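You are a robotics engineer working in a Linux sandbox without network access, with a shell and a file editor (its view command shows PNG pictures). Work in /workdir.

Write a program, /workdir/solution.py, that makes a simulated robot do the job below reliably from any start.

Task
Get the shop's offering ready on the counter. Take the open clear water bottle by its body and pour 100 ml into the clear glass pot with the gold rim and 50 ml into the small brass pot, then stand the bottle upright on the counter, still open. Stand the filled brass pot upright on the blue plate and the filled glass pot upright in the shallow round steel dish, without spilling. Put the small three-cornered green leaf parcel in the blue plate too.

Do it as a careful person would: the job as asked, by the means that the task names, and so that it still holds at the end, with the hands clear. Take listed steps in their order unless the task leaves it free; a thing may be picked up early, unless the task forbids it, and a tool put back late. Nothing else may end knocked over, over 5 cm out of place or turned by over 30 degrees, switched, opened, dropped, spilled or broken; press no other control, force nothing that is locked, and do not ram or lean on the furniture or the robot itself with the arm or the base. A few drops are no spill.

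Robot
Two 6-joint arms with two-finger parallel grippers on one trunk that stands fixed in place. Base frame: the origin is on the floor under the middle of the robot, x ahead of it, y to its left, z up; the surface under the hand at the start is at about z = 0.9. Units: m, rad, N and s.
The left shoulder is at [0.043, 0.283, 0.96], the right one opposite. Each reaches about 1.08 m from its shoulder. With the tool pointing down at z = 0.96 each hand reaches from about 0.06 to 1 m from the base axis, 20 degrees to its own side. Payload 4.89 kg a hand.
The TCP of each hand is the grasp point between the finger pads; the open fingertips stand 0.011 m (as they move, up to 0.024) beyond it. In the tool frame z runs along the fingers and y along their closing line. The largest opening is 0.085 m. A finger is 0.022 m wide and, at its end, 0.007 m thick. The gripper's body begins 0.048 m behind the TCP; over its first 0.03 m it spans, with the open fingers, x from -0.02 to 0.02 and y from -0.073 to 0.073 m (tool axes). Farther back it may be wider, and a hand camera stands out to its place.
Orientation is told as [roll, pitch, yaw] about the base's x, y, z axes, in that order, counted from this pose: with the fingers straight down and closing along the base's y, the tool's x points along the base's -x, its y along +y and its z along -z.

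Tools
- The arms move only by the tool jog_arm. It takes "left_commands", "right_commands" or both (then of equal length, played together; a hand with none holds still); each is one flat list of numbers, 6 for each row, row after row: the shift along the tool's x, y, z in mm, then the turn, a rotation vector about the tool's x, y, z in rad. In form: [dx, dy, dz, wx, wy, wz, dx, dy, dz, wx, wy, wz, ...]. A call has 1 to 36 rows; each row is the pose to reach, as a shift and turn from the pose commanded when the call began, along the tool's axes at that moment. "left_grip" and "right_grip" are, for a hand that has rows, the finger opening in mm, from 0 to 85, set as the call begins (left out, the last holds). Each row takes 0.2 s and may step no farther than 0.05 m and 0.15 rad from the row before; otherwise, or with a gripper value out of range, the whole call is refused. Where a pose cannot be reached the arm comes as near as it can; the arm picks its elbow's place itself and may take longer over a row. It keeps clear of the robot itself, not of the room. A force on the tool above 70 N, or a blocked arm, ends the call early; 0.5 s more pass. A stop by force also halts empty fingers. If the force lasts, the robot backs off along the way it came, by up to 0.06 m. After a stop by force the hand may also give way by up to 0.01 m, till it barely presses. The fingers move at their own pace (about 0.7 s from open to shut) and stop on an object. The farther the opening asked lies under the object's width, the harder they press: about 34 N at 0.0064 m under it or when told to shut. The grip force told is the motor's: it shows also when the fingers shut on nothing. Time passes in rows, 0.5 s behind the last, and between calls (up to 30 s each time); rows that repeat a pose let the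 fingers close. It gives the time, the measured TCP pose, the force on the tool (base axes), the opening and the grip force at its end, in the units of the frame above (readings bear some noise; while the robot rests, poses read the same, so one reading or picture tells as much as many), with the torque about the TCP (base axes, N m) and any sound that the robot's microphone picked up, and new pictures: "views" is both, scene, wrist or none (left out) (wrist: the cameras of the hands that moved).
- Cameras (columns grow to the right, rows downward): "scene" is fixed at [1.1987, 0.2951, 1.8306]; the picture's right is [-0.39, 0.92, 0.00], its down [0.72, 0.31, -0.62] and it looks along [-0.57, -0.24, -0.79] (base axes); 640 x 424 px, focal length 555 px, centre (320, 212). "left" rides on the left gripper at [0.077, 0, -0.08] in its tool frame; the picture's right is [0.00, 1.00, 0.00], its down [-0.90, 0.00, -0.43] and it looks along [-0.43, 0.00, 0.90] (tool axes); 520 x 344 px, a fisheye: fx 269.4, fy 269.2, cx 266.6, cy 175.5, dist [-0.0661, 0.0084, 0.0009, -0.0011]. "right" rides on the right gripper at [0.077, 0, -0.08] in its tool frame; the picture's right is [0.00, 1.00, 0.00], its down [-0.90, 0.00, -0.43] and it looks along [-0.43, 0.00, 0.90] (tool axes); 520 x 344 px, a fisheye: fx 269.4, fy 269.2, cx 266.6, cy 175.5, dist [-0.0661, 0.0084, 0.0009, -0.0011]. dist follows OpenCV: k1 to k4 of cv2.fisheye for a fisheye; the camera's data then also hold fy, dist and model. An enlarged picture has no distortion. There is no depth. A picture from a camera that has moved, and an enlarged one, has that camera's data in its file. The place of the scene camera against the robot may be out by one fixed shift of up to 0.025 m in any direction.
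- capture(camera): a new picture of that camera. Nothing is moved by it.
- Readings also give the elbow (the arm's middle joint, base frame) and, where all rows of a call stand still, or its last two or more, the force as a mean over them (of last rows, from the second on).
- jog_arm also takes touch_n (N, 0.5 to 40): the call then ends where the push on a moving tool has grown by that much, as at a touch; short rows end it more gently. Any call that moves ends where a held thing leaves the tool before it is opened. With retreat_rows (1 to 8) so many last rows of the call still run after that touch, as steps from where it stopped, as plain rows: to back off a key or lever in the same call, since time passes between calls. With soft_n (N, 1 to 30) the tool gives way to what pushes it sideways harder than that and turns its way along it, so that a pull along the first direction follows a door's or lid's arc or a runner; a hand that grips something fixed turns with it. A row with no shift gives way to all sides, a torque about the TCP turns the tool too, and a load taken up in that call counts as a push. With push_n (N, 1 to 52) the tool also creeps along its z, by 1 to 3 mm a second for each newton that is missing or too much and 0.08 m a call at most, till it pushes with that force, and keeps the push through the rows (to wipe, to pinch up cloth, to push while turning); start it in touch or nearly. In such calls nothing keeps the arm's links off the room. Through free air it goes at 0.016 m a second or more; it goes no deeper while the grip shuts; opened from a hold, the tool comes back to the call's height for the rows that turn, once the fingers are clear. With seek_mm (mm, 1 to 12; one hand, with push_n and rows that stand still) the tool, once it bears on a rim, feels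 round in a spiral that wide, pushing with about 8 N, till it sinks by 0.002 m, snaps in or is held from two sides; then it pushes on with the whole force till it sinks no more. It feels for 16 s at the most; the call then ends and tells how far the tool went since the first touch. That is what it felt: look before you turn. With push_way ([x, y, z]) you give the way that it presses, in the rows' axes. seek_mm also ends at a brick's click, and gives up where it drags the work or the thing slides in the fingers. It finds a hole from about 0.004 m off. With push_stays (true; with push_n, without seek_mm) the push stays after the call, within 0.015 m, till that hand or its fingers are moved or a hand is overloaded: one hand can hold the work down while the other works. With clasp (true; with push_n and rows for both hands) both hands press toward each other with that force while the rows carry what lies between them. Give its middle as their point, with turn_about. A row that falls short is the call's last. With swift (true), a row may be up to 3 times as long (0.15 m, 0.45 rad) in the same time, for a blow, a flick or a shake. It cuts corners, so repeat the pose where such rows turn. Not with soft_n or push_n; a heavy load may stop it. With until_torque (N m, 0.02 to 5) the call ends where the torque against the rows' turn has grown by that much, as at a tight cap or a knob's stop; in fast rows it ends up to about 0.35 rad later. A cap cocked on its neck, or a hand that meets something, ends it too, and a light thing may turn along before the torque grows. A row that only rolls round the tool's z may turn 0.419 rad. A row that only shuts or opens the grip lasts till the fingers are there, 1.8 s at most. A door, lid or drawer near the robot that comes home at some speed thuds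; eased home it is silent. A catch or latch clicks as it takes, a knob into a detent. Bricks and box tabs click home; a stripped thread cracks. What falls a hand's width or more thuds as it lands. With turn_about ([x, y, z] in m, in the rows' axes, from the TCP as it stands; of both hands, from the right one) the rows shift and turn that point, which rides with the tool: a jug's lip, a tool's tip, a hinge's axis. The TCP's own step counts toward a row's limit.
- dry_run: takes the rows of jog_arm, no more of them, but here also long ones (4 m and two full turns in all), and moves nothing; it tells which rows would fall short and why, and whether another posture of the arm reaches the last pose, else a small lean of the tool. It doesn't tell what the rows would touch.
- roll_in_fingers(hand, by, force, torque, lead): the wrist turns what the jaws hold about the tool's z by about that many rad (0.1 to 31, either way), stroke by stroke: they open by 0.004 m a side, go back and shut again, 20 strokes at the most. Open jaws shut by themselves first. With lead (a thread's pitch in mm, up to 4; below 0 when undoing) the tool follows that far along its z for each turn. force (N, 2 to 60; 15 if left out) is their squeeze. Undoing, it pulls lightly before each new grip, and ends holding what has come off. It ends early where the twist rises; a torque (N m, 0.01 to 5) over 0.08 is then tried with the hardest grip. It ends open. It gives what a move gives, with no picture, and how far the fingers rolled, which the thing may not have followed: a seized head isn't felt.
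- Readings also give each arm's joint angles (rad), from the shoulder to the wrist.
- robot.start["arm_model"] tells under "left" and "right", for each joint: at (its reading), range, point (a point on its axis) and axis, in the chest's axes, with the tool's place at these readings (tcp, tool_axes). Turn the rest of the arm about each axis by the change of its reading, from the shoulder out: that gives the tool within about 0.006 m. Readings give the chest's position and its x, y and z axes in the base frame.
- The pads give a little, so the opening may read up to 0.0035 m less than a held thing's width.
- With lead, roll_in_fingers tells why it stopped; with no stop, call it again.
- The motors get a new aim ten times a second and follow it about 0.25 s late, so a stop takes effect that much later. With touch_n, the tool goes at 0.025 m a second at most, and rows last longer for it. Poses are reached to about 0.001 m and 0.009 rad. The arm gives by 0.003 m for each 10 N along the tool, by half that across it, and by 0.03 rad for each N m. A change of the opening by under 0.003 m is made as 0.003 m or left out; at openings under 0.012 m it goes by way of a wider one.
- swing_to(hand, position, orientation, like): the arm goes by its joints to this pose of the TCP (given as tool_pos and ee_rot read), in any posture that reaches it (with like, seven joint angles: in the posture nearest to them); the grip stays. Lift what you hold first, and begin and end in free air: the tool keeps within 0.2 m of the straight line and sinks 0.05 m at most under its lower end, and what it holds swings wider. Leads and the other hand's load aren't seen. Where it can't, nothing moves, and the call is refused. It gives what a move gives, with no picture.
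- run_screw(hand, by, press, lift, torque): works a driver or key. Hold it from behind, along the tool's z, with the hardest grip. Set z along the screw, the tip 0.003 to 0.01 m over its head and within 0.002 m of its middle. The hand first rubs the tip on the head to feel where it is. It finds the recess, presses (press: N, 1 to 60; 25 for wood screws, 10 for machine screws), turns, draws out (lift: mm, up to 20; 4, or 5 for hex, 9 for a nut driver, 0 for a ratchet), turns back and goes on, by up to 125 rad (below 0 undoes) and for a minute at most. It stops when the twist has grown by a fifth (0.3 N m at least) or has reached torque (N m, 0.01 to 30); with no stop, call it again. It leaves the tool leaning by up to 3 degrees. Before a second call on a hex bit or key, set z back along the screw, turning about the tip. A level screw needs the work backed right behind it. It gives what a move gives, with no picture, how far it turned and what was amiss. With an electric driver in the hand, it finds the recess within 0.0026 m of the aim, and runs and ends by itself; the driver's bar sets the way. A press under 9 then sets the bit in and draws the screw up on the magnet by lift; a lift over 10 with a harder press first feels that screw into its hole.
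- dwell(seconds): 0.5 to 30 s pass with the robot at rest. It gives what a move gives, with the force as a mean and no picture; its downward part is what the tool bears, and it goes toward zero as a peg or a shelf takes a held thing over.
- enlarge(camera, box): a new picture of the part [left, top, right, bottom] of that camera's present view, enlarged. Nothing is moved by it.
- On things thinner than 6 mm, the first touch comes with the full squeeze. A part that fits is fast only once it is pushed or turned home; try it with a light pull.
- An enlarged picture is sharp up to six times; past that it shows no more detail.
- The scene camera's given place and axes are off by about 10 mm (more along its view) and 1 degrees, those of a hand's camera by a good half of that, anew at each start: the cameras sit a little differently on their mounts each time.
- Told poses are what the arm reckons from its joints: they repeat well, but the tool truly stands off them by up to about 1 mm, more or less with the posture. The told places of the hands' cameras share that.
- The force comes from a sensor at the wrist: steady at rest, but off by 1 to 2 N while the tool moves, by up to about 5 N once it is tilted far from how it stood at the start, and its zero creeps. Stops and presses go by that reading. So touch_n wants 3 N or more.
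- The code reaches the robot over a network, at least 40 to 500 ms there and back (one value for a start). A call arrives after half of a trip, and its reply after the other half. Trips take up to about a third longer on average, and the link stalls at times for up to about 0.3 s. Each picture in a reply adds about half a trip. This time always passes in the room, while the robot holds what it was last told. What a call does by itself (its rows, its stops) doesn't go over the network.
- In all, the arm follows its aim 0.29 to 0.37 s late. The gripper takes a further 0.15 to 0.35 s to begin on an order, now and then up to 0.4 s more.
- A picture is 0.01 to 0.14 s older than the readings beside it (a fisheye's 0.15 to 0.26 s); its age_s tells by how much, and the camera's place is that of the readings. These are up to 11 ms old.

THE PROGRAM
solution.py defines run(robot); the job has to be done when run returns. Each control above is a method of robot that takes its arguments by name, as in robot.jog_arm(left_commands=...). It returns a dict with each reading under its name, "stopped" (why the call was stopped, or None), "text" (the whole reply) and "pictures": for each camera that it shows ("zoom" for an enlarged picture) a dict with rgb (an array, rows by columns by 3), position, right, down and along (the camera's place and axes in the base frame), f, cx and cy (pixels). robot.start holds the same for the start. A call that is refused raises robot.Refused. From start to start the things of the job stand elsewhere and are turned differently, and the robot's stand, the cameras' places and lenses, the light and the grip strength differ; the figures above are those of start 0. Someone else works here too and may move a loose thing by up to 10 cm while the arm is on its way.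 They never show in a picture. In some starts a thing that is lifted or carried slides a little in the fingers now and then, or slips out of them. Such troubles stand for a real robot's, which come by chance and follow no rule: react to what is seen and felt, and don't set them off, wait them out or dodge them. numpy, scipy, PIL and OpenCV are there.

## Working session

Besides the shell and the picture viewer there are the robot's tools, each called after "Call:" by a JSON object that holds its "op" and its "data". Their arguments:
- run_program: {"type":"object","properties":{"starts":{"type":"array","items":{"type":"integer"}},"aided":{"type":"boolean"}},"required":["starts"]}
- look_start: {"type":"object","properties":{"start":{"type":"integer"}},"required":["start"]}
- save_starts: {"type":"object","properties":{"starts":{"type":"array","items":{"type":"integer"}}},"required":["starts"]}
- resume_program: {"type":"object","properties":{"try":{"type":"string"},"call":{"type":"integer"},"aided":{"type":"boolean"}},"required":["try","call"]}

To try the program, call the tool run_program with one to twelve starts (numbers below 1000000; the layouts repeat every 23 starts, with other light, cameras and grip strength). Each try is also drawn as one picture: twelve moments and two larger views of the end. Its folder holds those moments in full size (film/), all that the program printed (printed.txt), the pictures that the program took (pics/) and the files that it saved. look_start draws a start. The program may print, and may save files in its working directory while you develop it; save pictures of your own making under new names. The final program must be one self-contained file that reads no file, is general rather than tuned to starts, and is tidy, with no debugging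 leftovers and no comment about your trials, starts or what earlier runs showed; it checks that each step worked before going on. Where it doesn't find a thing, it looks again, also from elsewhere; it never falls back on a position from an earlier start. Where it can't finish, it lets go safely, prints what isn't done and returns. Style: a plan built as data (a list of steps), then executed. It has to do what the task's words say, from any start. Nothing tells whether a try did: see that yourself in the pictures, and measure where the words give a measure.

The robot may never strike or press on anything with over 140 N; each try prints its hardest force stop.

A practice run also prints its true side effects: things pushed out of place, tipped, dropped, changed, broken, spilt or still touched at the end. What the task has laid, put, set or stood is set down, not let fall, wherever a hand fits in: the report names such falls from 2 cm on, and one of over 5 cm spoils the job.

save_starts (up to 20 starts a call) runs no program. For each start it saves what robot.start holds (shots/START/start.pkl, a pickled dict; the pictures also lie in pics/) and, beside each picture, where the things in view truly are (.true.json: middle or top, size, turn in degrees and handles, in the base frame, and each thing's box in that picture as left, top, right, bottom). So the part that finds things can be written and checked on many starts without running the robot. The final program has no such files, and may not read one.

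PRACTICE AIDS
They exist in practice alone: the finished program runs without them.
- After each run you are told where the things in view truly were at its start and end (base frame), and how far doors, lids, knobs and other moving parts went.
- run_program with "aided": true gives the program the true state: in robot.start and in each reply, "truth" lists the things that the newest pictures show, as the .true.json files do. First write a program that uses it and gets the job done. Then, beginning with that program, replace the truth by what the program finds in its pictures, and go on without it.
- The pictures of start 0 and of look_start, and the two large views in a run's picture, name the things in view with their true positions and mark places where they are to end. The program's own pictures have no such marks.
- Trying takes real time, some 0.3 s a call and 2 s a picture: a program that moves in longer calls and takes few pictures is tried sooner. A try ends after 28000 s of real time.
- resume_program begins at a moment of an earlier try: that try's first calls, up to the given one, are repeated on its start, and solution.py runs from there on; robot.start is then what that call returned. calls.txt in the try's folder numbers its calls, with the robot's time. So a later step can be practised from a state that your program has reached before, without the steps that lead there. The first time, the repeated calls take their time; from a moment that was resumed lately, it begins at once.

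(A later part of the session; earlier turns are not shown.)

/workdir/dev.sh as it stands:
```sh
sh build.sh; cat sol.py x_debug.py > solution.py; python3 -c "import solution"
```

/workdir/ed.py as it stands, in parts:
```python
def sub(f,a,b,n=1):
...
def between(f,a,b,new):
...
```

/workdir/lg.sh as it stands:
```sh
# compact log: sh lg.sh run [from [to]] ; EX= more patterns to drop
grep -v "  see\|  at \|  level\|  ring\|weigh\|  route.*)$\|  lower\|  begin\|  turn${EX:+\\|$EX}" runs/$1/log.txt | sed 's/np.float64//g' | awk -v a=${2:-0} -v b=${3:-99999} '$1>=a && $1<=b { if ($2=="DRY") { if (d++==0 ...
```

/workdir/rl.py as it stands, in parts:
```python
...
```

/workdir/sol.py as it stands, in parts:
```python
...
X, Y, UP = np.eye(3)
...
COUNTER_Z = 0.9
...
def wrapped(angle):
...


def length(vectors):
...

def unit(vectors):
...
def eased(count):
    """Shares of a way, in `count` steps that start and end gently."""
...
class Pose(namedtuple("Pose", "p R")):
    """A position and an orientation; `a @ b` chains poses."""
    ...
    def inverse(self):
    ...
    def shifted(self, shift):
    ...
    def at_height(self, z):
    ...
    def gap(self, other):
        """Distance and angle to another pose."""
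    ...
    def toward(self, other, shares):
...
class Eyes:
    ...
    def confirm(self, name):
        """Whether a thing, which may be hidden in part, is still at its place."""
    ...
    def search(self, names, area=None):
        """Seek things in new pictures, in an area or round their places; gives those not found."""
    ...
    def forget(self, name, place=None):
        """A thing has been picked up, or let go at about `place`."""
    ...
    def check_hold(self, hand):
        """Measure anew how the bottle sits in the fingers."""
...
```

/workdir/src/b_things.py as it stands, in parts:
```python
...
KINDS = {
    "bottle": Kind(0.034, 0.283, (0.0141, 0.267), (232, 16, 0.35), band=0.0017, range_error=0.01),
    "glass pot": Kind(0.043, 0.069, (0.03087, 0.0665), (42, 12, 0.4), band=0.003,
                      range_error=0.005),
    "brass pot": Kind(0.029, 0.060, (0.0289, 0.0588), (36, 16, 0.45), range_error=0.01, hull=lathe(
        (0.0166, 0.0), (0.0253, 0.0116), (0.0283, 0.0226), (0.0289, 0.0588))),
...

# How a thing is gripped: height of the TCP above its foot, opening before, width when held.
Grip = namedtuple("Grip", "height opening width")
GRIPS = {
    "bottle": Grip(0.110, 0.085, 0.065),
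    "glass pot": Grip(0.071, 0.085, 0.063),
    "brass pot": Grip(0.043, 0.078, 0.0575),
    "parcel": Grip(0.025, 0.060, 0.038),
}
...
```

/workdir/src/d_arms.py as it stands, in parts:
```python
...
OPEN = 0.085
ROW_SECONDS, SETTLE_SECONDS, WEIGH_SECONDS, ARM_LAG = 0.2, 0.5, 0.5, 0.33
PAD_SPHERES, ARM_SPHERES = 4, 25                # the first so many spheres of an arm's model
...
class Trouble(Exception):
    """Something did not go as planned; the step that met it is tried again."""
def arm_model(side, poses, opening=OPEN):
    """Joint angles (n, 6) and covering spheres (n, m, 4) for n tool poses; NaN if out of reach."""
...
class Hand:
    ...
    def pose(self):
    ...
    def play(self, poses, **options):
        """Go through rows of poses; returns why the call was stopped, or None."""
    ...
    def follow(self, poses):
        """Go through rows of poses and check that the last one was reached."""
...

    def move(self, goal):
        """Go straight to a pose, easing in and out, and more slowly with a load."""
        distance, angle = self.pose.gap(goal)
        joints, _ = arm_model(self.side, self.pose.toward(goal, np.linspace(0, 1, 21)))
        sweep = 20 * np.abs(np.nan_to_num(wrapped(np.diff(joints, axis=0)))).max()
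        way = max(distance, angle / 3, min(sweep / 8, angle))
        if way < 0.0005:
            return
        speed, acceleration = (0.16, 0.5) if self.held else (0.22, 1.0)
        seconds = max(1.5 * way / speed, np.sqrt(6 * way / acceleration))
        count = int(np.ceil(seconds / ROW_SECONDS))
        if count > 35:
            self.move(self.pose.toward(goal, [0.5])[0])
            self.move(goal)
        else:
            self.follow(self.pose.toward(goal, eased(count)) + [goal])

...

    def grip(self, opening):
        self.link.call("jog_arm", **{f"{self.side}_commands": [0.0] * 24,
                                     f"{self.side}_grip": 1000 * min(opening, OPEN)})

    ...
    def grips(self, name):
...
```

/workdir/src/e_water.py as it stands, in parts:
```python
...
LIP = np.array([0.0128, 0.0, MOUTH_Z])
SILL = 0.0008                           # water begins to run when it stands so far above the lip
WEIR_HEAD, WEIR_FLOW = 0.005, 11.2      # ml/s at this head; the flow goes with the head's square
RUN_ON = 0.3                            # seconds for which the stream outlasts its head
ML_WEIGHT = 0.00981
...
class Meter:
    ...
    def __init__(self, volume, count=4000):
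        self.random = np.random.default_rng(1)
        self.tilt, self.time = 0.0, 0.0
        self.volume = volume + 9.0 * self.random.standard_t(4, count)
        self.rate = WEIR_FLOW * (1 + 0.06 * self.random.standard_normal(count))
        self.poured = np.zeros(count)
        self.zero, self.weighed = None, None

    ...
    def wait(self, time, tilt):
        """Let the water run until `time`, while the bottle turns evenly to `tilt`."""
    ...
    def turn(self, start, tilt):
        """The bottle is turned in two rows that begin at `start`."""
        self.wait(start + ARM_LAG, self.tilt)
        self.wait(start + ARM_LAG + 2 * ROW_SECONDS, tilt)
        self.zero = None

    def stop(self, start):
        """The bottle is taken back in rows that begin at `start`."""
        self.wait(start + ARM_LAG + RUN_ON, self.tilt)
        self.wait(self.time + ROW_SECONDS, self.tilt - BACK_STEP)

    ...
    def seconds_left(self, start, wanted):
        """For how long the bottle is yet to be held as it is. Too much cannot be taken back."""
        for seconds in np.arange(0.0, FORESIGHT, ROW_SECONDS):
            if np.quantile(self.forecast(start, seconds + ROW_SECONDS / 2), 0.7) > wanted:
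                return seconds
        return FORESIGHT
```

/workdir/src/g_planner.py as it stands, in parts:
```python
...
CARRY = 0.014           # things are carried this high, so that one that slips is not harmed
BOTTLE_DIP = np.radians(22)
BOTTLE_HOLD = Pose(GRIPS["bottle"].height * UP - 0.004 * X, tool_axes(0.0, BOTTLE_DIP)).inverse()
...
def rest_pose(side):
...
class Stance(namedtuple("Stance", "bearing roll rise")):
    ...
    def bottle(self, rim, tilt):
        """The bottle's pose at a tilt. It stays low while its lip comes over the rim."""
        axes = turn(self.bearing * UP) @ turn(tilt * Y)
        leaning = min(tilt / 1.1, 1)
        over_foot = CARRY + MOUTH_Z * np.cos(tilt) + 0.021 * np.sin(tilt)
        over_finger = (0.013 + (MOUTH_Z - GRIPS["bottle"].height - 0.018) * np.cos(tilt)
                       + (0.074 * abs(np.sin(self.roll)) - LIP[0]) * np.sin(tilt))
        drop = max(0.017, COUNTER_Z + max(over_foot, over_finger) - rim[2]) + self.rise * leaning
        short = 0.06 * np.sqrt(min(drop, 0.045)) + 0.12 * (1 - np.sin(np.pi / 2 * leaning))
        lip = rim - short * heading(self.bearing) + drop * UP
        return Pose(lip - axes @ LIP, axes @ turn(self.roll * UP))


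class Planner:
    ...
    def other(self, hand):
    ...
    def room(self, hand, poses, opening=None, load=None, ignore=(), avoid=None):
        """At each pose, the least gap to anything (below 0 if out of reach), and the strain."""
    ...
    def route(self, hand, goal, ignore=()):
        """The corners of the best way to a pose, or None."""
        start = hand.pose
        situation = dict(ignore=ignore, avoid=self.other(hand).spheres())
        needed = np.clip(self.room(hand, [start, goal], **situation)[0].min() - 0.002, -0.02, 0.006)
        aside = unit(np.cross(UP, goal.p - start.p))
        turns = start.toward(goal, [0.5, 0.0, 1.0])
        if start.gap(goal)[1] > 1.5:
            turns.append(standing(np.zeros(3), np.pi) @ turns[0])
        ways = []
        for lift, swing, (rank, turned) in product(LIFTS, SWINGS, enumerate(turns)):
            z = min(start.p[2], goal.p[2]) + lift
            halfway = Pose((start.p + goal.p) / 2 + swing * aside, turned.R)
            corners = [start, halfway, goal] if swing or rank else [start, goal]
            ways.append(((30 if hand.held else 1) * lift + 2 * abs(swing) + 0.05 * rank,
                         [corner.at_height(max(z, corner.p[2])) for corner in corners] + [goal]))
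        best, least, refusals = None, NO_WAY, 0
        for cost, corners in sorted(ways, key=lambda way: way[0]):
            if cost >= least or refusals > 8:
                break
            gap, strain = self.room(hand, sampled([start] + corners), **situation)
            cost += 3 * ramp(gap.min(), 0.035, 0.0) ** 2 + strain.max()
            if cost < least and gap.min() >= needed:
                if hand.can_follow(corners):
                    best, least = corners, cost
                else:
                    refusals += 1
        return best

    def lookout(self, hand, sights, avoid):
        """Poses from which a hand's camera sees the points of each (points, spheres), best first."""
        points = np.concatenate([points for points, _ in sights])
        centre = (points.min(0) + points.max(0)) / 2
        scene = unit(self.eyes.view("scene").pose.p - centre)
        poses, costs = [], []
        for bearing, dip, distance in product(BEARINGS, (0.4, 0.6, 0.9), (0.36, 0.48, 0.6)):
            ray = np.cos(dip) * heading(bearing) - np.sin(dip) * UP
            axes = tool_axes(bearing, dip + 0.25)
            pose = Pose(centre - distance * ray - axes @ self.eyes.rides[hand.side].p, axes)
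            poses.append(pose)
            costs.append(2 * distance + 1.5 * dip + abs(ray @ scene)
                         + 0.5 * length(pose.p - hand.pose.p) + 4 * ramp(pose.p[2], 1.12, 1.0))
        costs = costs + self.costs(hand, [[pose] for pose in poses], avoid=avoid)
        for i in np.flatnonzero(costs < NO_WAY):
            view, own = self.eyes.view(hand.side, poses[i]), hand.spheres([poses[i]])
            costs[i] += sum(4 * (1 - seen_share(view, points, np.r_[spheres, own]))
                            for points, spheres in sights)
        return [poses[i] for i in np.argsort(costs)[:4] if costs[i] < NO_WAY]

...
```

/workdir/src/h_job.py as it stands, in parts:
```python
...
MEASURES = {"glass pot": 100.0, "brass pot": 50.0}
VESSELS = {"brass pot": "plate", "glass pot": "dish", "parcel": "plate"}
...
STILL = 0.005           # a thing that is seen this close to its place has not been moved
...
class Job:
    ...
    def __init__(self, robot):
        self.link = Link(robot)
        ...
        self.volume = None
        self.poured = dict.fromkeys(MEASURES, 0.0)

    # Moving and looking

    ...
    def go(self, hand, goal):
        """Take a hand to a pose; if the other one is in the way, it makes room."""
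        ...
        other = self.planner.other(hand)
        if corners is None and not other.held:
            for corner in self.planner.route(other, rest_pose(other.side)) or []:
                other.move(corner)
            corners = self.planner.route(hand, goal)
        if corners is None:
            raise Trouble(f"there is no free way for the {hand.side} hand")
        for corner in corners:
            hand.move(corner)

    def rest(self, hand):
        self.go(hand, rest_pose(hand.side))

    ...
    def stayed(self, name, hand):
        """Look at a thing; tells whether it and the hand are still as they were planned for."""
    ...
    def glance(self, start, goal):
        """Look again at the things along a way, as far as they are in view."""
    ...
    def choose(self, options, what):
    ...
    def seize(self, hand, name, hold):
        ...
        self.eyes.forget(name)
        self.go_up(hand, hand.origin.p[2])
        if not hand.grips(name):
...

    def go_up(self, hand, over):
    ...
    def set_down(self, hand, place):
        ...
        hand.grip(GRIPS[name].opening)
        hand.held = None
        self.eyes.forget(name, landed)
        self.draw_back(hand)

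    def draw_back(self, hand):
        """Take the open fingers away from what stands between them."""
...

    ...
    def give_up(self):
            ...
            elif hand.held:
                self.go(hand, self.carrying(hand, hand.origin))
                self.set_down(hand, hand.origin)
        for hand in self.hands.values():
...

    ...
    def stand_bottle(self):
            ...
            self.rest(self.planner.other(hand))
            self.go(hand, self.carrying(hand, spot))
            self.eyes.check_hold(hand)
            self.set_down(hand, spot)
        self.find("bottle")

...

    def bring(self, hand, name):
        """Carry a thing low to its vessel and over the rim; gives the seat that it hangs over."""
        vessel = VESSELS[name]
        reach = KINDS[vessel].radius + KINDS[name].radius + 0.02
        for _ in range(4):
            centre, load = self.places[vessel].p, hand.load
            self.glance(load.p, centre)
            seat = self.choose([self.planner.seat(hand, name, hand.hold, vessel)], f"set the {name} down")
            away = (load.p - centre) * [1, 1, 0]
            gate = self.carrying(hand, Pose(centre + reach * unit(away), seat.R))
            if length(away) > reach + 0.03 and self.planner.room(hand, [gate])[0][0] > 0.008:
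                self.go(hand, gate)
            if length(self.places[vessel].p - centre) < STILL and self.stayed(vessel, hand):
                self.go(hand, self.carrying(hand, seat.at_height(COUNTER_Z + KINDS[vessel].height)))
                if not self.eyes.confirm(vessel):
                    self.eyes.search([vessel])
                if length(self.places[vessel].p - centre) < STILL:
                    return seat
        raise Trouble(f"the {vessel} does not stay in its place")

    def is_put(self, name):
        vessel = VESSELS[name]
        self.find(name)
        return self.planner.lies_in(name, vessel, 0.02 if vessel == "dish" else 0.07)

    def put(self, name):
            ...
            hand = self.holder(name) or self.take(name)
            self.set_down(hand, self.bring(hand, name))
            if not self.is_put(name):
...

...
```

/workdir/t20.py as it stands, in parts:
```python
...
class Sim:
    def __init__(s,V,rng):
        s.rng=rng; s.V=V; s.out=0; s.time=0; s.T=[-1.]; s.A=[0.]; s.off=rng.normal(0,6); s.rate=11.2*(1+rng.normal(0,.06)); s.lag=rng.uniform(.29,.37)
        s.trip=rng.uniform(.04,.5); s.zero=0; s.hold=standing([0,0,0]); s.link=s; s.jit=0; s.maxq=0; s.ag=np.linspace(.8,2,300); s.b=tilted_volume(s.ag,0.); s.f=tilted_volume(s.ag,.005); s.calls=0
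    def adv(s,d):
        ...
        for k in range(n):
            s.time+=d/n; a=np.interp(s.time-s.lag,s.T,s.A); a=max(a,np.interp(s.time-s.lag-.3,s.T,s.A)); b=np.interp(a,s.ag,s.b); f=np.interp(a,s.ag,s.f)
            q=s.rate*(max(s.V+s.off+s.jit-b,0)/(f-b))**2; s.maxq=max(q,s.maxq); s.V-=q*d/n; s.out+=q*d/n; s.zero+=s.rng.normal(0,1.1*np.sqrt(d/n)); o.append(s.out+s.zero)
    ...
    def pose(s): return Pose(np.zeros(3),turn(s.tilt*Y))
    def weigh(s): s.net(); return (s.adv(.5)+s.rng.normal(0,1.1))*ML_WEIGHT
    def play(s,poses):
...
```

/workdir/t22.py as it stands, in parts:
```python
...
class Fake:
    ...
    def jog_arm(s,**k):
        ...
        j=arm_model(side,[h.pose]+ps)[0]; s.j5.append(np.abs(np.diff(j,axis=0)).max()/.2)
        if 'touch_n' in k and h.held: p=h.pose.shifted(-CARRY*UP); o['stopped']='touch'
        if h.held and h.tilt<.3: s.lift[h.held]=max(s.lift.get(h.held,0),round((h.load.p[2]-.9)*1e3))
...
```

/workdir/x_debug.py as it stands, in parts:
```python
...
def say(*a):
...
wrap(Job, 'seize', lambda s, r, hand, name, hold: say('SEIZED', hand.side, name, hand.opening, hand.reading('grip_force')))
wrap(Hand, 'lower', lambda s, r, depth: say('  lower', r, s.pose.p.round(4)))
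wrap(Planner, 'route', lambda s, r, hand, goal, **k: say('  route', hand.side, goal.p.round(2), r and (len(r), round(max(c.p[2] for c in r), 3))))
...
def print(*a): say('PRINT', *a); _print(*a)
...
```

```bash
cd /workdir && python3 - <<'EOF'
from ed import *
# meter
sub('e_water.py','SILL = 0.0008 ','SILL = 0.0011 ')
sub('e_water.py','0.005, 11.2 ','0.005, 11.7 ')
between('e_water.py','RUN_ON = ','ML_WEIGHT','FLOW_LAG = 0.72                         # seconds from a row to the change of the stream\n')
sub('e_water.py','(1 + 0.06 * self.random','(1 + 0.12 * self.random')
sub('e_water.py','''        self.wait(start + ARM_LAG, self.tilt)
        self.wait(start + ARM_LAG + 2 * ROW_SECONDS, tilt)''','''        self.wait(start + FLOW_LAG, self.tilt)
        self.wait(self.time + 2 * ROW_SECONDS, tilt)''')
sub('e_water.py','start + ARM_LAG + RUN_ON','start + FLOW_LAG')
sub('e_water.py','ROW_SECONDS / 2), 0.7) > wanted:','ROW_SECONDS / 2), 0.9) > wanted + 2:')
sub('d_arms.py','ROW_SECONDS, SETTLE_SECONDS, WEIGH_SECONDS, ARM_LAG = 0.2, 0.5, 0.5, 0.33','ROW_SECONDS, SETTLE_SECONDS, WEIGH_SECONDS = 0.2, 0.5, 0.5\nMOST_ROWS = 35')
# moves
between('d_arms.py','    def move(self, goal):','    def grip(self','''    def legs(self, start, goal):
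        """A straight way as lists of rows that ease in and out, and more slowly with a load."""
        distance, angle = start.gap(goal)
        joints, _ = arm_model(self.side, start.toward(goal, np.linspace(0, 1, 21)))
        sweep = 20 * np.abs(np.nan_to_num(wrapped(np.diff(joints, axis=0)))).max()
        way = max(distance, angle / 3, min(sweep / 8, angle))
        speed, acceleration = (0.16, 0.5) if self.held else (0.22, 1.0)
        seconds = max(1.5 * way / speed, np.sqrt(6 * way / acceleration))
        count = int(np.ceil(seconds / ROW_SECONDS))
        if count > MOST_ROWS:
            middle = start.toward(goal, [0.5])[0]
            return self.legs(start, middle) + self.legs(middle, goal)
        return [start.toward(goal, eased(count))] if way > 0.0005 else []

    def move(self, *corners):
        """Go straight from pose to pose, in as few calls as may be."""
        calls = []
        for start, goal in zip((self.pose, *corners), corners):
            for leg in self.legs(start, goal):
                if calls and len(calls[-1]) + len(leg) <= MOST_ROWS:
                    calls[-1] += leg
                else:
                    calls.append(leg)
        for poses in calls:
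            self.follow(poses + poses[-1:])

    def lower(self, depth, free=0.0):
        """Go down by `depth` at the most, gently after the `free` part; tells of a touch."""
        free = max(free, 0.0)
        depths = np.r_[np.arange(free, 0, -0.005)[::-1], np.arange(depth, free, -0.002)[::-1]]
        return self.play([self.pose.shifted(-down * UP) for down in depths], touch_n=3.5) is not None

''')
sub('b_things.py','''# How a thing is gripped: height of the TCP above its foot, opening before, width when held.
Grip = namedtuple("Grip", "height opening width")''','''# How a thing is held: height of the TCP above its foot, opening before, width when held, and the
# gap under it on its way, which is small so that a thing that slips comes to no harm.
Grip = namedtuple("Grip", "height opening width carry")''')
sub('b_things.py','0.085, 0.065)','0.085, 0.065, 0.014)'); sub('b_things.py','0.085, 0.063)','0.085, 0.063, 0.010)'); sub('b_things.py','0.078, 0.0575)','0.078, 0.0575, 0.010)'); sub('b_things.py','0.060, 0.038)','0.060, 0.038, 0.019)')
between('g_planner.py','CARRY = ','BOTTLE_DIP','')
sub('g_planner.py','over_foot = CARRY +','over_foot = GRIPS["bottle"].carry +')
sub('g_planner.py','z = min(start.p[2], goal.p[2]) + lift','z = (max if hand.held else min)(start.p[2], goal.p[2]) + lift')
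sub('g_planner.py','costs[i] += sum(4 * (1','costs[i] += sum(8 * (1')
between('h_job.py','        if corners is None and not other.held:','    def rest(self','''        if corners is None and not other.held:
            other.move(*self.planner.route(other, rest_pose(other.side)) or [])
            corners = self.planner.route(hand, goal)
        if corners is None:
            raise Trouble(f"there is no free way for the {hand.side} hand")
        hand.move(*corners)

''')
sub('h_job.py','''                for corner in corners:
                    hand.move(corner)
                return
''','''                return hand.move(*corners)
''')
between('h_job.py','        self.go_up(hand, hand.origin.p[2])','    def draw_back','''        hand.move(self.carrying(hand, hand.load.at_height(hand.origin.p[2])))
        if not hand.grips(name):
            raise Trouble(f"the {name} slipped")

    def carrying(self, hand, place):
        """The tool's pose with its load just above a place."""
        return place.shifted(GRIPS[hand.held].carry * UP) @ hand.hold.inverse()

    def land(self, hand, place):
        """Lower the load by touch onto a place below it."""
        depth = hand.load.p[2] - place.p[2]
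        free = depth - GRIPS[hand.held].carry + 0.003
        if not hand.lower(depth + 0.015, free) or not hand.grips(hand.held):
            raise Trouble(f"the {hand.held} did not come to stand")

    def let_go(self, hand, place):
        name, landed = hand.held, hand.load.at_height(place.p[2])
        hand.grip(GRIPS[name].opening)
        hand.held = None
        self.eyes.forget(name, landed)
        self.draw_back(hand)

    def set_down(self, hand, place):
        self.go(hand, self.carrying(hand, place))
        if hand.held == "bottle":
            self.eyes.check_hold(hand)
            hand.move(self.carrying(hand, place))
        self.land(hand, place)
        self.let_go(hand, place)

''')
sub('h_job.py','''                self.go(hand, self.carrying(hand, hand.origin))
''','')
sub('h_job.py','''            self.go(hand, self.carrying(hand, spot))
            self.eyes.check_hold(hand)
''','')
between('h_job.py','    def bring(self','    def is_put','''    def bring(self, hand, name):
        """Carry a thing low to its vessel, over the rim and down; gives the seat that it is on."""
        vessel = VESSELS[name]
        reach = KINDS[vessel].radius + KINDS[name].radius + 0.012
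        rim = COUNTER_Z + KINDS[vessel].height
        for _ in range(4):
            centre, load = self.places[vessel].p, hand.load
            self.glance(load.p, centre)
            seat = self.choose([self.planner.seat(hand, name, hand.hold, vessel)], f"set the {name} down")
            away = (load.p - centre) * [1, 1, 0]
            gate = self.carrying(hand, Pose(centre + reach * unit(away), seat.R))
            if length(away) > reach + 0.01 and self.planner.room(hand, [gate])[0][0] > 0.005:
                self.go(hand, gate)
            if length(self.places[vessel].p - centre) < STILL and self.stayed(vessel, hand):
                self.go(hand, self.carrying(hand, seat.at_height(rim)))
                self.land(hand, seat)
                if not self.eyes.confirm(vessel):
                    self.eyes.search([vessel])
                if length(self.places[vessel].p - centre) < 2 * STILL:
                    return seat
                hand.move(self.carrying(hand, hand.load.at_height(rim)))
        raise Trouble(f"the {vessel} does not stay in its place")

''')
sub('h_job.py','self.set_down(hand, self.bring(hand, name))','self.let_go(hand, self.bring(hand, name))')
sub('h_job.py','''                hand.held = None
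            if not hand.held and''','''                self.fallen.add(hand.held)
                hand.held = None
            if not hand.held and''')
sub('h_job.py','''        self.poured = dict.fromkeys(MEASURES, 0.0)
''','''        self.poured = dict.fromkeys(MEASURES, 0.0)
        self.fallen = set()
''')
s=open('src/h_job.py').read()+'''    for name in sorted(job.fallen - {"parcel"}):
        print(f"The {name} slipped out of the fingers on the way and may have lost water")
'''
open('src/h_job.py','w').write(s)
sub('x_debug.py',"lambda s, r, depth: say('  lower'","lambda s, r, *a: say('  lower'")
s=open('t22.py').read().replace("p=h.pose.shifted(-CARRY*UP)","p=h.pose.shifted((.9-h.load.p[2])*UP)"); open('t22.py','w').write(s)
s=open('t20.py').read().replace("s.lag=rng.uniform(.29,.37)","s.lag=rng.uniform(.5,.9)").replace("; a=max(a,np.interp(s.time-s.lag-.3,s.T,s.A))","").replace("11.2*(1+rng.normal(0,.06))","11.7*(1+rng.normal(0,.12))").replace("rng.normal(0,6)","rng.normal(0,8)"); open('t20.py','w').write(s)
EOF
sh build.sh; python3 t22.py 0 23 | cut -c1-150; python3 t20.py
```

```text
  0           ok t 167 cpu  4 jrate 1.3 lift [14, 37, 33, 46] r-15,90,0 r15,90,0
  1           ok t 173 cpu  4 jrate 1.4 lift [44, 37, 33, 46] r0,90,0 r30,90,0
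  2           ok t 170 cpu  3 jrate 1.7 lift [14, 37, 33, 46] r-15,90,0 r15,90,0
  3           ok t 170 cpu  5 jrate 1.4 lift [14, 37, 33, 46] r-15,90,0 r30,90,0
  4           ok t 166 cpu  3 jrate 1.5 lift [14, 37, 33, 46] r-15,90,0 r30,90,0
  5           ok t 164 cpu  5 jrate 1.5 lift [44, 37, 33, 46] l-15,-90,0 l-15,-90,0
  6           ok t 167 cpu  3 jrate 1.5 lift [14, 37, 33, 46] r-15,90,0 r45,90,0
  7           ok t 162 cpu  4 jrate 1.3 lift [14, 37, 33, 46] l-45,-90,0 l0,-90,0
  8           ok t 168 cpu  5 jrate 1.5 lift [14, 37, 33, 46] r0,90,0 r45,90,0
  9           ok t 178 cpu  5 jrate 1.2 lift [44, 37, 33, 46] r15,90,0 r15,90,0
 10           ok t 174 cpu  4 jrate 1.4 lift [14, 37, 33, 46] r0,90,0 r15,90,0
 11           ok t 165 cpu  4 jrate 1.5 lift [14, 37, 33, 46] r-15,90,0 r30,90,0
 12           ok t 168 cpu  4 jrate 1.3 lift [14, 37, 33, 46] l-45,-90,0 l-15,-90,0
 13           ok t 169 cpu  3 jrate 1.5 lift [14, 37, 33, 46] r0,90,0 r30,90,0
 14           ok t 165 cpu  3 jrate 1.5 lift [14, 37, 33, 46] r-15,90,0 r30,90,0
 15           ok t 172 cpu  3 jrate 1.3 lift [44, 37, 33, 46] l-45,-90,0 l0,-90,0
 16           ok t 166 cpu  4 jrate 1.6 lift [14, 37, 33, 46] r-15,90,0 r30,90,0
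 17           ok t 170 cpu  4 jrate 1.4 lift [14, 37, 33, 46] r0,90,0 r30,90,0
 18           ok t 170 cpu  5 jrate 1.2 lift [14, 37, 33, 46] l-30,-82,0 l-30,-90,0
 19           ok t 170 cpu  3 jrate 1.5 lift [14, 37, 33, 46] l-15,-90,0 l-15,-90,0
 20           ok t 161 cpu  3 jrate 1.3 lift [14, 37, 33, 46] l-15,-90,0 l0,-90,18
 21           ok t 161 cpu  4 jrate 1.2 lift [14, 37, 33, 46] r15,90,0 r15,90,0
 22           ok t 165 cpu  4 jrate 1.4 lift [14, 37, 33, 46] r0,90,0 r15,90,0
100 err mean -0.5 sd 2.7 range -5.9 10.8 topups [53 62  5] maxq 12.0 20.0 calls 28.0 est sd 1.6
50 err mean -0.5 sd 2.7 range -5.4 9.1 topups [77 40  3] maxq 11.0 18.0 calls 17.0 est sd 1.5
```

```bash
cd /workdir && sh dev.sh && python3 -c "import solution"
```

```text
(no output)
```

Call:
{"op": "run_program", "data": {"starts": [1001,1002,1003,1004,1005,1006,1007,1008,1009,1010]}}

```text
start 1001: the program ran to its end; ended at 604 s after 436 calls; force stops 0; side effects: none; picture: runs/015_start1001/film.png
truly, at the start (base frame, m): water bottle middle [0.521, -0.069, 1.041], turned -72.0 degrees; glass pot middle [0.502, -0.246, 0.934], turned -159.0 degrees; brass pot middle [0.467, 0.075, 0.93], turned -72.0 degrees; counter top top [0.773, 0.05, 0.9], turned -90.0 degrees; blue plate middle [0.624, 0.32, 0.913], turned -80.0 degrees; parts dish middle [0.606, -0.511, 0.911], turned -135.0 degrees; leaf parcel middle [0.578, 0.034, 0.91], turned -2.0 degrees
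truly, at the end (base frame, m): water bottle middle [0.679, -0.157, 1.041], turned -77.0 degrees; glass pot middle [0.605, -0.508, 0.938], turned 171.0 degrees; brass pot middle [0.624, 0.358, 0.934], turned -26.0 degrees; counter top top [0.773, 0.05, 0.9], turned -90.0 degrees; blue plate middle [0.624, 0.32, 0.913], turned -80.0 degrees; parts dish middle [0.606, -0.511, 0.911], turned -135.0 degrees; leaf parcel middle [0.605, 0.28, 0.916], turned -43.0 degrees
truly, parts that move: small silver reel rotor turns from 0 (shut) to 360 (open) degrees: -0 at the start, -0 to -0 on the way, -0 at the end; bronze reel bail turns from 0 (shut) to 118 (open) degrees: -0 at the start, -0 to -0 on the way, -0 at the end; large silver reel bail turns from 0 (shut) to 118 (open) degrees: -0 at the start, -0 to -0 on the way, -0 at the end; large silver reel rotor turns from 0 (shut) to 360 (open) degrees: 0 at the start, 0 to 0 on the way, 0 at the end; medium silver reel rotor turns from 0 (shut) to 360 (open) degrees: -0 at the start, -0 to -0 on the way, -0 at the end; small silver reel crank turns from 0 (shut) to 360 (open) degrees: -0 at the start, -0 to -0 on the way, -0 at the end; bronze reel rotor turns from 0 (shut) to 360 (open) degrees: -0 at the start, -0 to -0 on the way, -0 at the end; small silver reel bail turns from 0 (shut) to 118 (open) degrees: -0 at the start, -0 to -0 on the way, -0 at the end
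pour 100 ml into the glass pot: the neck of the held bottle is not to be seen
pour 100 ml into the glass pot: the neck of the held bottle is not to be seen
pour 100 ml into the glass pot: the glass pot holds only 95 ml
Done: 102 ml in the glass pot, 49 ml in the brass pot

start 1002: the program ran to its end; ended at 359 s after 356 calls; force stops 0; side effects: none; picture: runs/015_start1002/film.png
truly, at the start (base frame, m): water bottle middle [0.569, -0.066, 1.041], turned 10.0 degrees; glass pot middle [0.527, -0.198, 0.934], turned -20.0 degrees; brass pot middle [0.505, 0.201, 0.93], turned 7.0 degrees; counter top top [0.773, 0.051, 0.9], turned -90.0 degrees; blue plate middle [0.598, 0.418, 0.913], turned 100.0 degrees; parts dish middle [0.529, -0.375, 0.911], turned 70.0 degrees; leaf parcel middle [0.663, 0.051, 0.91], turned -166.0 degrees
truly, at the end (base frame, m): water bottle middle [0.677, -0.108, 1.041], turned 57.0 degrees; glass pot middle [0.53, -0.377, 0.938], turned -51.0 degrees; brass pot middle [0.58, 0.447, 0.934], turned 36.0 degrees; counter top top [0.773, 0.051, 0.9], turned -90.0 degrees; blue plate middle [0.598, 0.418, 0.913], turned 100.0 degrees; parts dish middle [0.529, -0.375, 0.911], turned 70.0 degrees; leaf parcel middle [0.598, 0.375, 0.918], turned -103.0 degrees
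truly, parts that move: small silver reel rotor turns from 0 (shut) to 360 (open) degrees: -0 at the start, -0 to -0 on the way, -0 at the end; small silver reel bail turns from 0 (shut) to 118 (open) degrees: -0 at the start, -0 to -0 on the way, -0 at the end; bronze reel bail turns from 0 (shut) to 118 (open) degrees: -0 at the start, -0 to -0 on the way, -0 at the end; large silver reel bail turns from 0 (shut) to 118 (open) degrees: -0 at the start, -0 to -0 on the way, -0 at the end; large silver reel rotor turns from 0 (shut) to 360 (open) degrees: 0 at the start, 0 to 0 on the way, 0 at the end; medium silver reel rotor turns from 0 (shut) to 360 (open) degrees: -0 at the start, -0 to -0 on the way, -0 at the end; medium silver reel bail turns from 0 (shut) to 118 (open) degrees: -0 at the start, -0 to -0 on the way, -0 at the end; small silver reel crank turns from 0 (shut) to 360 (open) degrees: -0 at the start, -0 to -0 on the way, -0 at the end
put the parcel in the plate: the plate is not to be found
put the parcel in the plate: the plate is not to be found
Done: 99 ml in the glass pot, 48 ml in the brass pot

start 1003: the program ran to its end; ended at 448 s after 333 calls; force stops 0; side effects: none; picture: runs/015_start1003/film.png
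truly, at the start (base frame, m): water bottle middle [0.621, -0.094, 1.041], turned 78.0 degrees; glass pot middle [0.75, -0.307, 0.934], turned 8.0 degrees; brass pot middle [0.68, 0.075, 0.93], turned -27.0 degrees; counter top top [0.823, 0.05, 0.9], turned -90.0 degrees; blue plate middle [0.632, 0.391, 0.913], turned 25.0 degrees; parts dish middle [0.645, -0.503, 0.911], turned 175.0 degrees; leaf parcel middle [0.532, 0.147, 0.91], turned -9.0 degrees
truly, at the end (base frame, m): water bottle middle [0.63, -0.13, 1.041], turned 129.0 degrees; glass pot middle [0.644, -0.504, 0.938], turned -22.0 degrees; brass pot middle [0.631, 0.425, 0.934], turned 3.0 degrees; counter top top [0.823, 0.05, 0.9], turned -90.0 degrees; blue plate middle [0.632, 0.391, 0.913], turned 25.0 degrees; parts dish middle [0.645, -0.503, 0.911], turned 175.0 degrees; leaf parcel middle [0.614, 0.357, 0.914], turned -42.0 degrees
truly, parts that move: large silver reel bail turns from 0 (shut) to 118 (open) degrees: -0 at the start, -0 to -0 on the way, -0 at the end; large silver reel rotor turns from 0 (shut) to 360 (open) degrees: 0 at the start, 0 to 0 on the way, 0 at the end; medium silver reel rotor turns from 0 (shut) to 360 (open) degrees: -0 at the start, -0 to -0 on the way, -0 at the end; small silver reel rotor turns from 0 (shut) to 360 (open) degrees: -0 at the start, -0 to -0 on the way, -0 at the end; medium silver reel crank turns from 0 (shut) to 360 (open) degrees: -0 at the start, -0 to -0 on the way, -0 at the end; small silver reel crank turns from 0 (shut) to 360 (open) degrees: -0 at the start, -0 to -0 on the way, -0 at the end; small silver reel bail turns from 0 (shut) to 118 (open) degrees: -0 at the start, -0 to -0 on the way, -0 at the end; bronze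 reel rotor turns from 0 (shut) to 360 (open) degrees: -0 at the start, -0 to -0 on the way, -0 at the end
pour 100 ml into the glass pot: the neck of the held bottle is not to be seen
Done: 97 ml in the glass pot, 51 ml in the brass pot

start 1004: the program ran to its end; ended at 419 s after 413 calls; force stops 0; side effects: none; picture: runs/015_start1004/film.png
truly, at the start (base frame, m): water bottle middle [0.543, -0.081, 1.041], turned -126.0 degrees; glass pot middle [0.566, -0.234, 0.934], turned -127.0 degrees; brass pot middle [0.538, 0.045, 0.93], turned 116.0 degrees; counter top top [0.773, 0.0, 0.9], turned -90.0 degrees; blue plate middle [0.552, 0.528, 0.913], turned 46.0 degrees; parts dish middle [0.478, -0.506, 0.911], turned -2.0 degrees; leaf parcel middle [0.576, 0.258, 0.91], turned 144.0 degrees; bottle cap middle [0.72, -0.1, 0.908], turned -90.0 degrees
truly, at the end (base frame, m): water bottle middle [0.677, -0.039, 1.041], turned -142.0 degrees; glass pot middle [0.477, -0.505, 0.938], turned -157.0 degrees; brass pot middle [0.55, 0.564, 0.934], turned 176.0 degrees; counter top top [0.773, 0.0, 0.9], turned -90.0 degrees; blue plate middle [0.552, 0.528, 0.913], turned 46.0 degrees; parts dish middle [0.478, -0.506, 0.911], turned -2.0 degrees; leaf parcel middle [0.579, 0.261, 0.91], turned 145.0 degrees
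truly, parts that move: bronze reel bail turns from 0 (shut) to 118 (open) degrees: -0 at the start, -0 to -0 on the way, -0 at the end; bronze reel rotor turns from 0 (shut) to 360 (open) degrees: -0 at the start, -0 to -0 on the way, -0 at the end; small silver reel bail turns from 0 (shut) to 118 (open) degrees: -0 at the start, -0 to -0 on the way, -0 at the end; small silver reel rotor turns from 0 (shut) to 360 (open) degrees: -0 at the start, -0 to -0 on the way, -0 at the end; large silver reel bail turns from 0 (shut) to 118 (open) degrees: -0 at the start, -0 to -0 on the way, -0 at the end; medium silver reel rotor turns from 0 (shut) to 360 (open) degrees: -0 at the start, -0 to -0 on the way, -0 at the end; large silver reel rotor turns from 0 (shut) to 360 (open) degrees: 0 at the start, 0 to 0 on the way, 0 at the end; medium silver reel bail turns from 0 (shut) to 118 (open) degrees: -0 at the start, -0 to -0 on the way, -0 at the end
put the parcel in the plate: the plate is not to be found
put the parcel in the plate: the plate is not to be found
put the parcel in the plate: the plate is not to be found
put the parcel in the plate: the plate is not to be found
put the parcel in the plate: the plate is not to be found
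Not done: put the parcel in the plate; clear the hands and check the offering

start 1005: the program ran to its end; ended at 374 s after 337 calls; force stops 0; side effects: none; picture: runs/015_start1005/film.png
truly, at the start (base frame, m): water bottle middle [0.507, 0.034, 1.041], turned 157.0 degrees; glass pot middle [0.574, -0.212, 0.934], turned 167.0 degrees; brass pot middle [0.708, 0.154, 0.93], turned -168.0 degrees; counter top top [0.773, 0.101, 0.9], turned -90.0 degrees; blue plate middle [0.575, 0.592, 0.913], turned -92.0 degrees; parts dish middle [0.526, -0.438, 0.911], turned 60.0 degrees; leaf parcel middle [0.582, 0.179, 0.91], turned -152.0 degrees
truly, at the end (base frame, m): water bottle middle [0.53, -0.017, 1.041], turned -162.0 degrees; glass pot middle [0.525, -0.438, 0.938], turned 153.0 degrees; brass pot middle [0.575, 0.627, 0.934], turned -153.0 degrees; counter top top [0.773, 0.101, 0.9], turned -90.0 degrees; blue plate middle [0.575, 0.592, 0.913], turned -92.0 degrees; parts dish middle [0.526, -0.438, 0.911], turned 60.0 degrees; leaf parcel middle [0.578, 0.563, 0.916], turned -119.0 degrees
truly, parts that move: small silver reel rotor turns from 0 (shut) to 360 (open) degrees: -0 at the start, -0 to -0 on the way, -0 at the end; small silver reel bail turns from 0 (shut) to 118 (open) degrees: -0 at the start, -0 to -0 on the way, -0 at the end; large silver reel bail turns from 0 (shut) to 118 (open) degrees: -0 at the start, -0 to -0 on the way, -0 at the end; large silver reel rotor turns from 0 (shut) to 360 (open) degrees: 0 at the start, 0 to 0 on the way, 0 at the end; medium silver reel rotor turns from 0 (shut) to 360 (open) degrees: -0 at the start, -0 to -0 on the way, -0 at the end; medium silver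 reel bail turns from 0 (shut) to 118 (open) degrees: -0 at the start, -0 to -0 on the way, -0 at the end; medium silver reel crank turns from 0 (shut) to 360 (open) degrees: -0 at the start, -0 to -0 on the way, -0 at the end; medium silver reel anti-reverse switch turns from -22 (shut) to 22 (open) degrees: -22 at the start, -22 to -22 on the way, -22 at the end
Done: 98 ml in the glass pot, 49 ml in the brass pot

start 1006: the program ran to its end; ended at 842 s after 865 calls; force stops 0; side effects: blue plate was pushed out of place; parts dish was pushed out of place; picture: runs/015_start1006/film.png
truly, at the start (base frame, m): water bottle middle [0.637, -0.034, 1.041], turned -131.0 degrees; glass pot middle [0.606, -0.235, 0.934], turned 148.0 degrees; brass pot middle [0.656, 0.204, 0.93], turned 61.0 degrees; counter top top [0.873, 0.05, 0.9], turned -90.0 degrees; blue plate middle [0.626, 0.433, 0.913], turned -173.0 degrees; parts dish middle [0.681, -0.438, 0.911], turned -125.0 degrees; leaf parcel middle [0.78, 0.202, 0.91], turned -179.0 degrees
truly, at the end (base frame, m): water bottle middle [0.605, -0.01, 1.041], turned -101.0 degrees; glass pot middle [0.679, -0.436, 0.934], turned 98.0 degrees; brass pot middle [0.6, 0.729, 0.934], turned 109.0 degrees; counter top top [0.873, 0.05, 0.9], turned -90.0 degrees; blue plate middle [0.621, 0.699, 0.913], turned 169.0 degrees; parts dish middle [0.711, -0.532, 0.911], turned -128.0 degrees; leaf parcel middle [0.62, 0.662, 0.918], turned -101.0 degrees
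truly, parts that move: large silver reel bail turns from 0 (shut) to 118 (open) degrees: -0 at the start, -0 to -0 on the way, -0 at the end; large silver reel rotor turns from 0 (shut) to 360 (open) degrees: 0 at the start, 0 to 0 on the way, 0 at the end; small silver reel rotor turns from 0 (shut) to 360 (open) degrees: -0 at the start, -0 to -0 on the way, -0 at the end; small silver reel bail turns from 0 (shut) to 118 (open) degrees: -0 at the start, -0 to -0 on the way, -0 at the end; small silver reel anti-reverse switch turns from -22 (shut) to 22 (open) degrees: -22 at the start, -22 to -22 on the way, -22 at the end; small silver reel crank turns from 0 (shut) to 360 (open) degrees: -0 at the start, -0 to -0 on the way, -0 at the end; bronze reel rotor turns from 0 (shut) to 360 (open) degrees: -0 at the start, -0 to -0 on the way, -0 at the end; bronze reel bail turns from 0 (shut) to 118 (open) degrees: -0 at the start, -0 to -0 on the way, -0 at the end
stand the glass pot in the dish: the dish is not to be found
stand the glass pot in the dish: the dish is not to be found
clear the hands and check the offering: the parcel is not to be found
clear the hands and check the offering: the parcel is not to be found
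clear the hands and check the offering: the parcel is not to be found
clear the hands and check the offering: the parcel is not to be found
Done: 97 ml in the glass pot, 48 ml in the brass pot

start 1007: the program ran to its end; ended at 380 s after 317 calls; force stops 0; side effects: none; picture: runs/015_start1007/film.png
truly, at the start (base frame, m): water bottle middle [0.612, -0.145, 1.041], turned -27.0 degrees; glass pot middle [0.475, -0.238, 0.934], turned 12.0 degrees; brass pot middle [0.508, -0.012, 0.93], turned -83.0 degrees; counter top top [0.773, 0.0, 0.9], turned -90.0 degrees; blue plate middle [0.518, 0.531, 0.913], turned -35.0 degrees; parts dish middle [0.583, -0.366, 0.911], turned -94.0 degrees; leaf parcel middle [0.672, 0.072, 0.91], turned 152.0 degrees
truly, at the end (base frame, m): water bottle middle [0.676, -0.154, 1.041], turned -1.0 degrees; glass pot middle [0.582, -0.364, 0.938], turned -18.0 degrees; brass pot middle [0.5, 0.563, 0.934], turned -23.0 degrees; counter top top [0.773, 0.0, 0.9], turned -90.0 degrees; blue plate middle [0.518, 0.531, 0.913], turned -35.0 degrees; parts dish middle [0.583, -0.366, 0.911], turned -94.0 degrees; leaf parcel middle [0.515, 0.512, 0.915], turned -103.0 degrees
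truly, parts that move: bronze reel bail turns from 0 (shut) to 118 (open) degrees: -0 at the start, -0 to -0 on the way, -0 at the end; bronze reel rotor turns from 0 (shut) to 360 (open) degrees: -0 at the start, -0 to -0 on the way, -0 at the end; small silver reel bail turns from 0 (shut) to 118 (open) degrees: -0 at the start, -0 to -0 on the way, -0 at the end; small silver reel rotor turns from 0 (shut) to 360 (open) degrees: -0 at the start, -0 to -0 on the way, -0 at the end; large silver reel bail turns from 0 (shut) to 118 (open) degrees: -0 at the start, -0 to -0 on the way, -0 at the end; large silver reel rotor turns from 0 (shut) to 360 (open) degrees: 0 at the start, 0 to 0 on the way, 0 at the end; medium silver reel rotor turns from 0 (shut) to 360 (open) degrees: -0 at the start, -0 to -0 on the way, -0 at the end; small silver reel crank turns from 0 (shut) to 360 (open) degrees: -0 at the start, -0 to -0 on the way, -0 at the end
Done: 98 ml in the glass pot, 47 ml in the brass pot

start 1008: the program ran to its end; ended at 366 s after 296 calls; force stops 0; side effects: none; picture: runs/015_start1008/film.png
truly, at the start (base frame, m): water bottle middle [0.693, 0.137, 1.041], turned 56.0 degrees; glass pot middle [0.732, -0.128, 0.934], turned -64.0 degrees; brass pot middle [0.778, 0.245, 0.93], turned 35.0 degrees; counter top top [0.823, 0.1, 0.9], turned -90.0 degrees; blue plate middle [0.609, 0.552, 0.913], turned 18.0 degrees; parts dish middle [0.527, -0.186, 0.911], turned -105.0 degrees; leaf parcel middle [0.551, 0.057, 0.91], turned -112.0 degrees
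truly, at the end (base frame, m): water bottle middle [0.746, 0.085, 1.041], turned 31.0 degrees; glass pot middle [0.528, -0.187, 0.938], turned -98.0 degrees; brass pot middle [0.609, 0.587, 0.934], turned 50.0 degrees; counter top top [0.823, 0.1, 0.9], turned -90.0 degrees; blue plate middle [0.609, 0.552, 0.913], turned 18.0 degrees; parts dish middle [0.527, -0.186, 0.911], turned -105.0 degrees; leaf parcel middle [0.589, 0.513, 0.916], turned -46.0 degrees
truly, parts that move: medium silver reel rotor turns from 0 (shut) to 360 (open) degrees: -0 at the start, -0 to -0 on the way, -0 at the end; medium silver reel crank turns from 0 (shut) to 360 (open) degrees: -0 at the start, -0 to -0 on the way, -0 at the end; large silver reel bail turns from 0 (shut) to 118 (open) degrees: -0 at the start, -0 to -0 on the way, -0 at the end; medium silver reel bail turns from 0 (shut) to 118 (open) degrees: -0 at the start, -0 to -0 on the way, -0 at the end; large silver reel rotor turns from 0 (shut) to 360 (open) degrees: 0 at the start, 0 to 0 on the way, 0 at the end; small silver reel rotor turns from 0 (shut) to 360 (open) degrees: -0 at the start, -0 to -0 on the way, -0 at the end; small silver reel bail turns from 0 (shut) to 118 (open) degrees: -0 at the start, -0 to -0 on the way, -0 at the end; bronze reel rotor turns from 0 (shut) to 360 (open) degrees: -0 at the start, -0 to -0 on the way, -0 at the end
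Done: 98 ml in the glass pot, 48 ml in the brass pot

start 1009: the program ran to its end; ended at 311 s after 376 calls; force stops 0; side effects: none; picture: runs/015_start1009/film.png
truly, at the start (base frame, m): water bottle middle [0.525, 0.074, 1.041], turned -77.0 degrees; glass pot middle [0.615, -0.153, 0.934], turned 129.0 degrees; brass pot middle [0.711, 0.109, 0.93], turned 173.0 degrees; counter top top [0.773, 0.1, 0.9], turned -90.0 degrees; blue plate middle [0.56, 0.479, 0.913], turned -80.0 degrees; parts dish middle [0.546, -0.322, 0.911], turned -162.0 degrees; leaf parcel middle [0.585, 0.236, 0.91], turned -128.0 degrees
truly, at the end (base frame, m): water bottle middle [0.533, 0.011, 1.041], turned -107.0 degrees; glass pot middle [0.546, -0.321, 0.938], turned 115.0 degrees; brass pot middle [0.56, 0.518, 0.934], turned -171.0 degrees; counter top top [0.773, 0.1, 0.9], turned -90.0 degrees; blue plate middle [0.56, 0.479, 0.913], turned -80.0 degrees; parts dish middle [0.546, -0.322, 0.911], turned -162.0 degrees; leaf parcel middle [0.581, 0.242, 0.91], turned -128.0 degrees
truly, parts that move: small silver reel rotor turns from 0 (shut) to 360 (open) degrees: -0 at the start, -0 to -0 on the way, -0 at the end; small silver reel bail turns from 0 (shut) to 118 (open) degrees: -0 at the start, -0 to -0 on the way, -0 at the end; large silver reel bail turns from 0 (shut) to 118 (open) degrees: -0 at the start, -0 to -0 on the way, -0 at the end; medium silver reel rotor turns from 0 (shut) to 360 (open) degrees: -0 at the start, -0 to -0 on the way, -0 at the end; large silver reel rotor turns from 0 (shut) to 360 (open) degrees: 0 at the start, 0 to 0 on the way, 0 at the end; medium silver reel bail turns from 0 (shut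) to 118 (open) degrees: -0 at the start, -0 to -0 on the way, -0 at the end; medium silver reel anti-reverse switch turns from -22 (shut) to 22 (open) degrees: -22 at the start, -22 to -22 on the way, -22 at the end; medium silver reel crank turns from 0 (shut) to 360 (open) degrees: -0 at the start, -0 to -0 on the way, -0 at the end
put the parcel in the plate: the plate is not to be found
put the parcel in the plate: the plate is not to be found
put the parcel in the plate: the plate is not to be found
put the parcel in the plate: the plate is not to be found
put the parcel in the plate: the plate is not to be found
Not done: put the parcel in the plate; clear the hands and check the offering

start 1010: the program ran to its end; ended at 373 s after 325 calls; force stops 0; side effects: none; picture: runs/015_start1010/film.png
truly, at the start (base frame, m): water bottle middle [0.473, -0.132, 1.041], turned -66.0 degrees; glass pot middle [0.645, -0.174, 0.934], turned 128.0 degrees; brass pot middle [0.514, 0.014, 0.93], turned 99.0 degrees; counter top top [0.773, 0.05, 0.9], turned -90.0 degrees; blue plate middle [0.554, 0.427, 0.913], turned -138.0 degrees; parts dish middle [0.497, -0.446, 0.911], turned -3.0 degrees; leaf parcel middle [0.497, 0.174, 0.91], turned -50.0 degrees
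truly, at the end (base frame, m): water bottle middle [0.678, 0.038, 1.041], turned -112.0 degrees; glass pot middle [0.496, -0.442, 0.938], turned 98.0 degrees; brass pot middle [0.553, 0.461, 0.934], turned 153.0 degrees; counter top top [0.773, 0.05, 0.9], turned -90.0 degrees; blue plate middle [0.554, 0.427, 0.913], turned -138.0 degrees; parts dish middle [0.497, -0.446, 0.911], turned -3.0 degrees; leaf parcel middle [0.537, 0.392, 0.914], turned -39.0 degrees
truly, parts that move: small silver reel rotor turns from 0 (shut) to 360 (open) degrees: -0 at the start, -0 to -0 on the way, -0 at the end; small silver reel bail turns from 0 (shut) to 118 (open) degrees: -0 at the start, -0 to -0 on the way, -0 at the end; bronze reel bail turns from 0 (shut) to 118 (open) degrees: -0 at the start, -0 to -0 on the way, -0 at the end; large silver reel bail turns from 0 (shut) to 118 (open) degrees: -0 at the start, -0 to -0 on the way, -0 at the end; medium silver reel bail turns from 0 (shut) to 118 (open) degrees: -0 at the start, -0 to -0 on the way, -0 at the end; medium silver reel rotor turns from 0 (shut) to 360 (open) degrees: -0 at the start, -0 to -0 on the way, -0 at the end; large silver reel rotor turns from 0 (shut) to 360 (open) degrees: 0 at the start, 0 to 0 on the way, 0 at the end; small silver reel grip turns from 0 (shut) to 360 (open) degrees: 0 at the start, 0 to 0 on the way, 0 at the end
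Done: 100 ml in the glass pot, 47 ml in the brass pot
```

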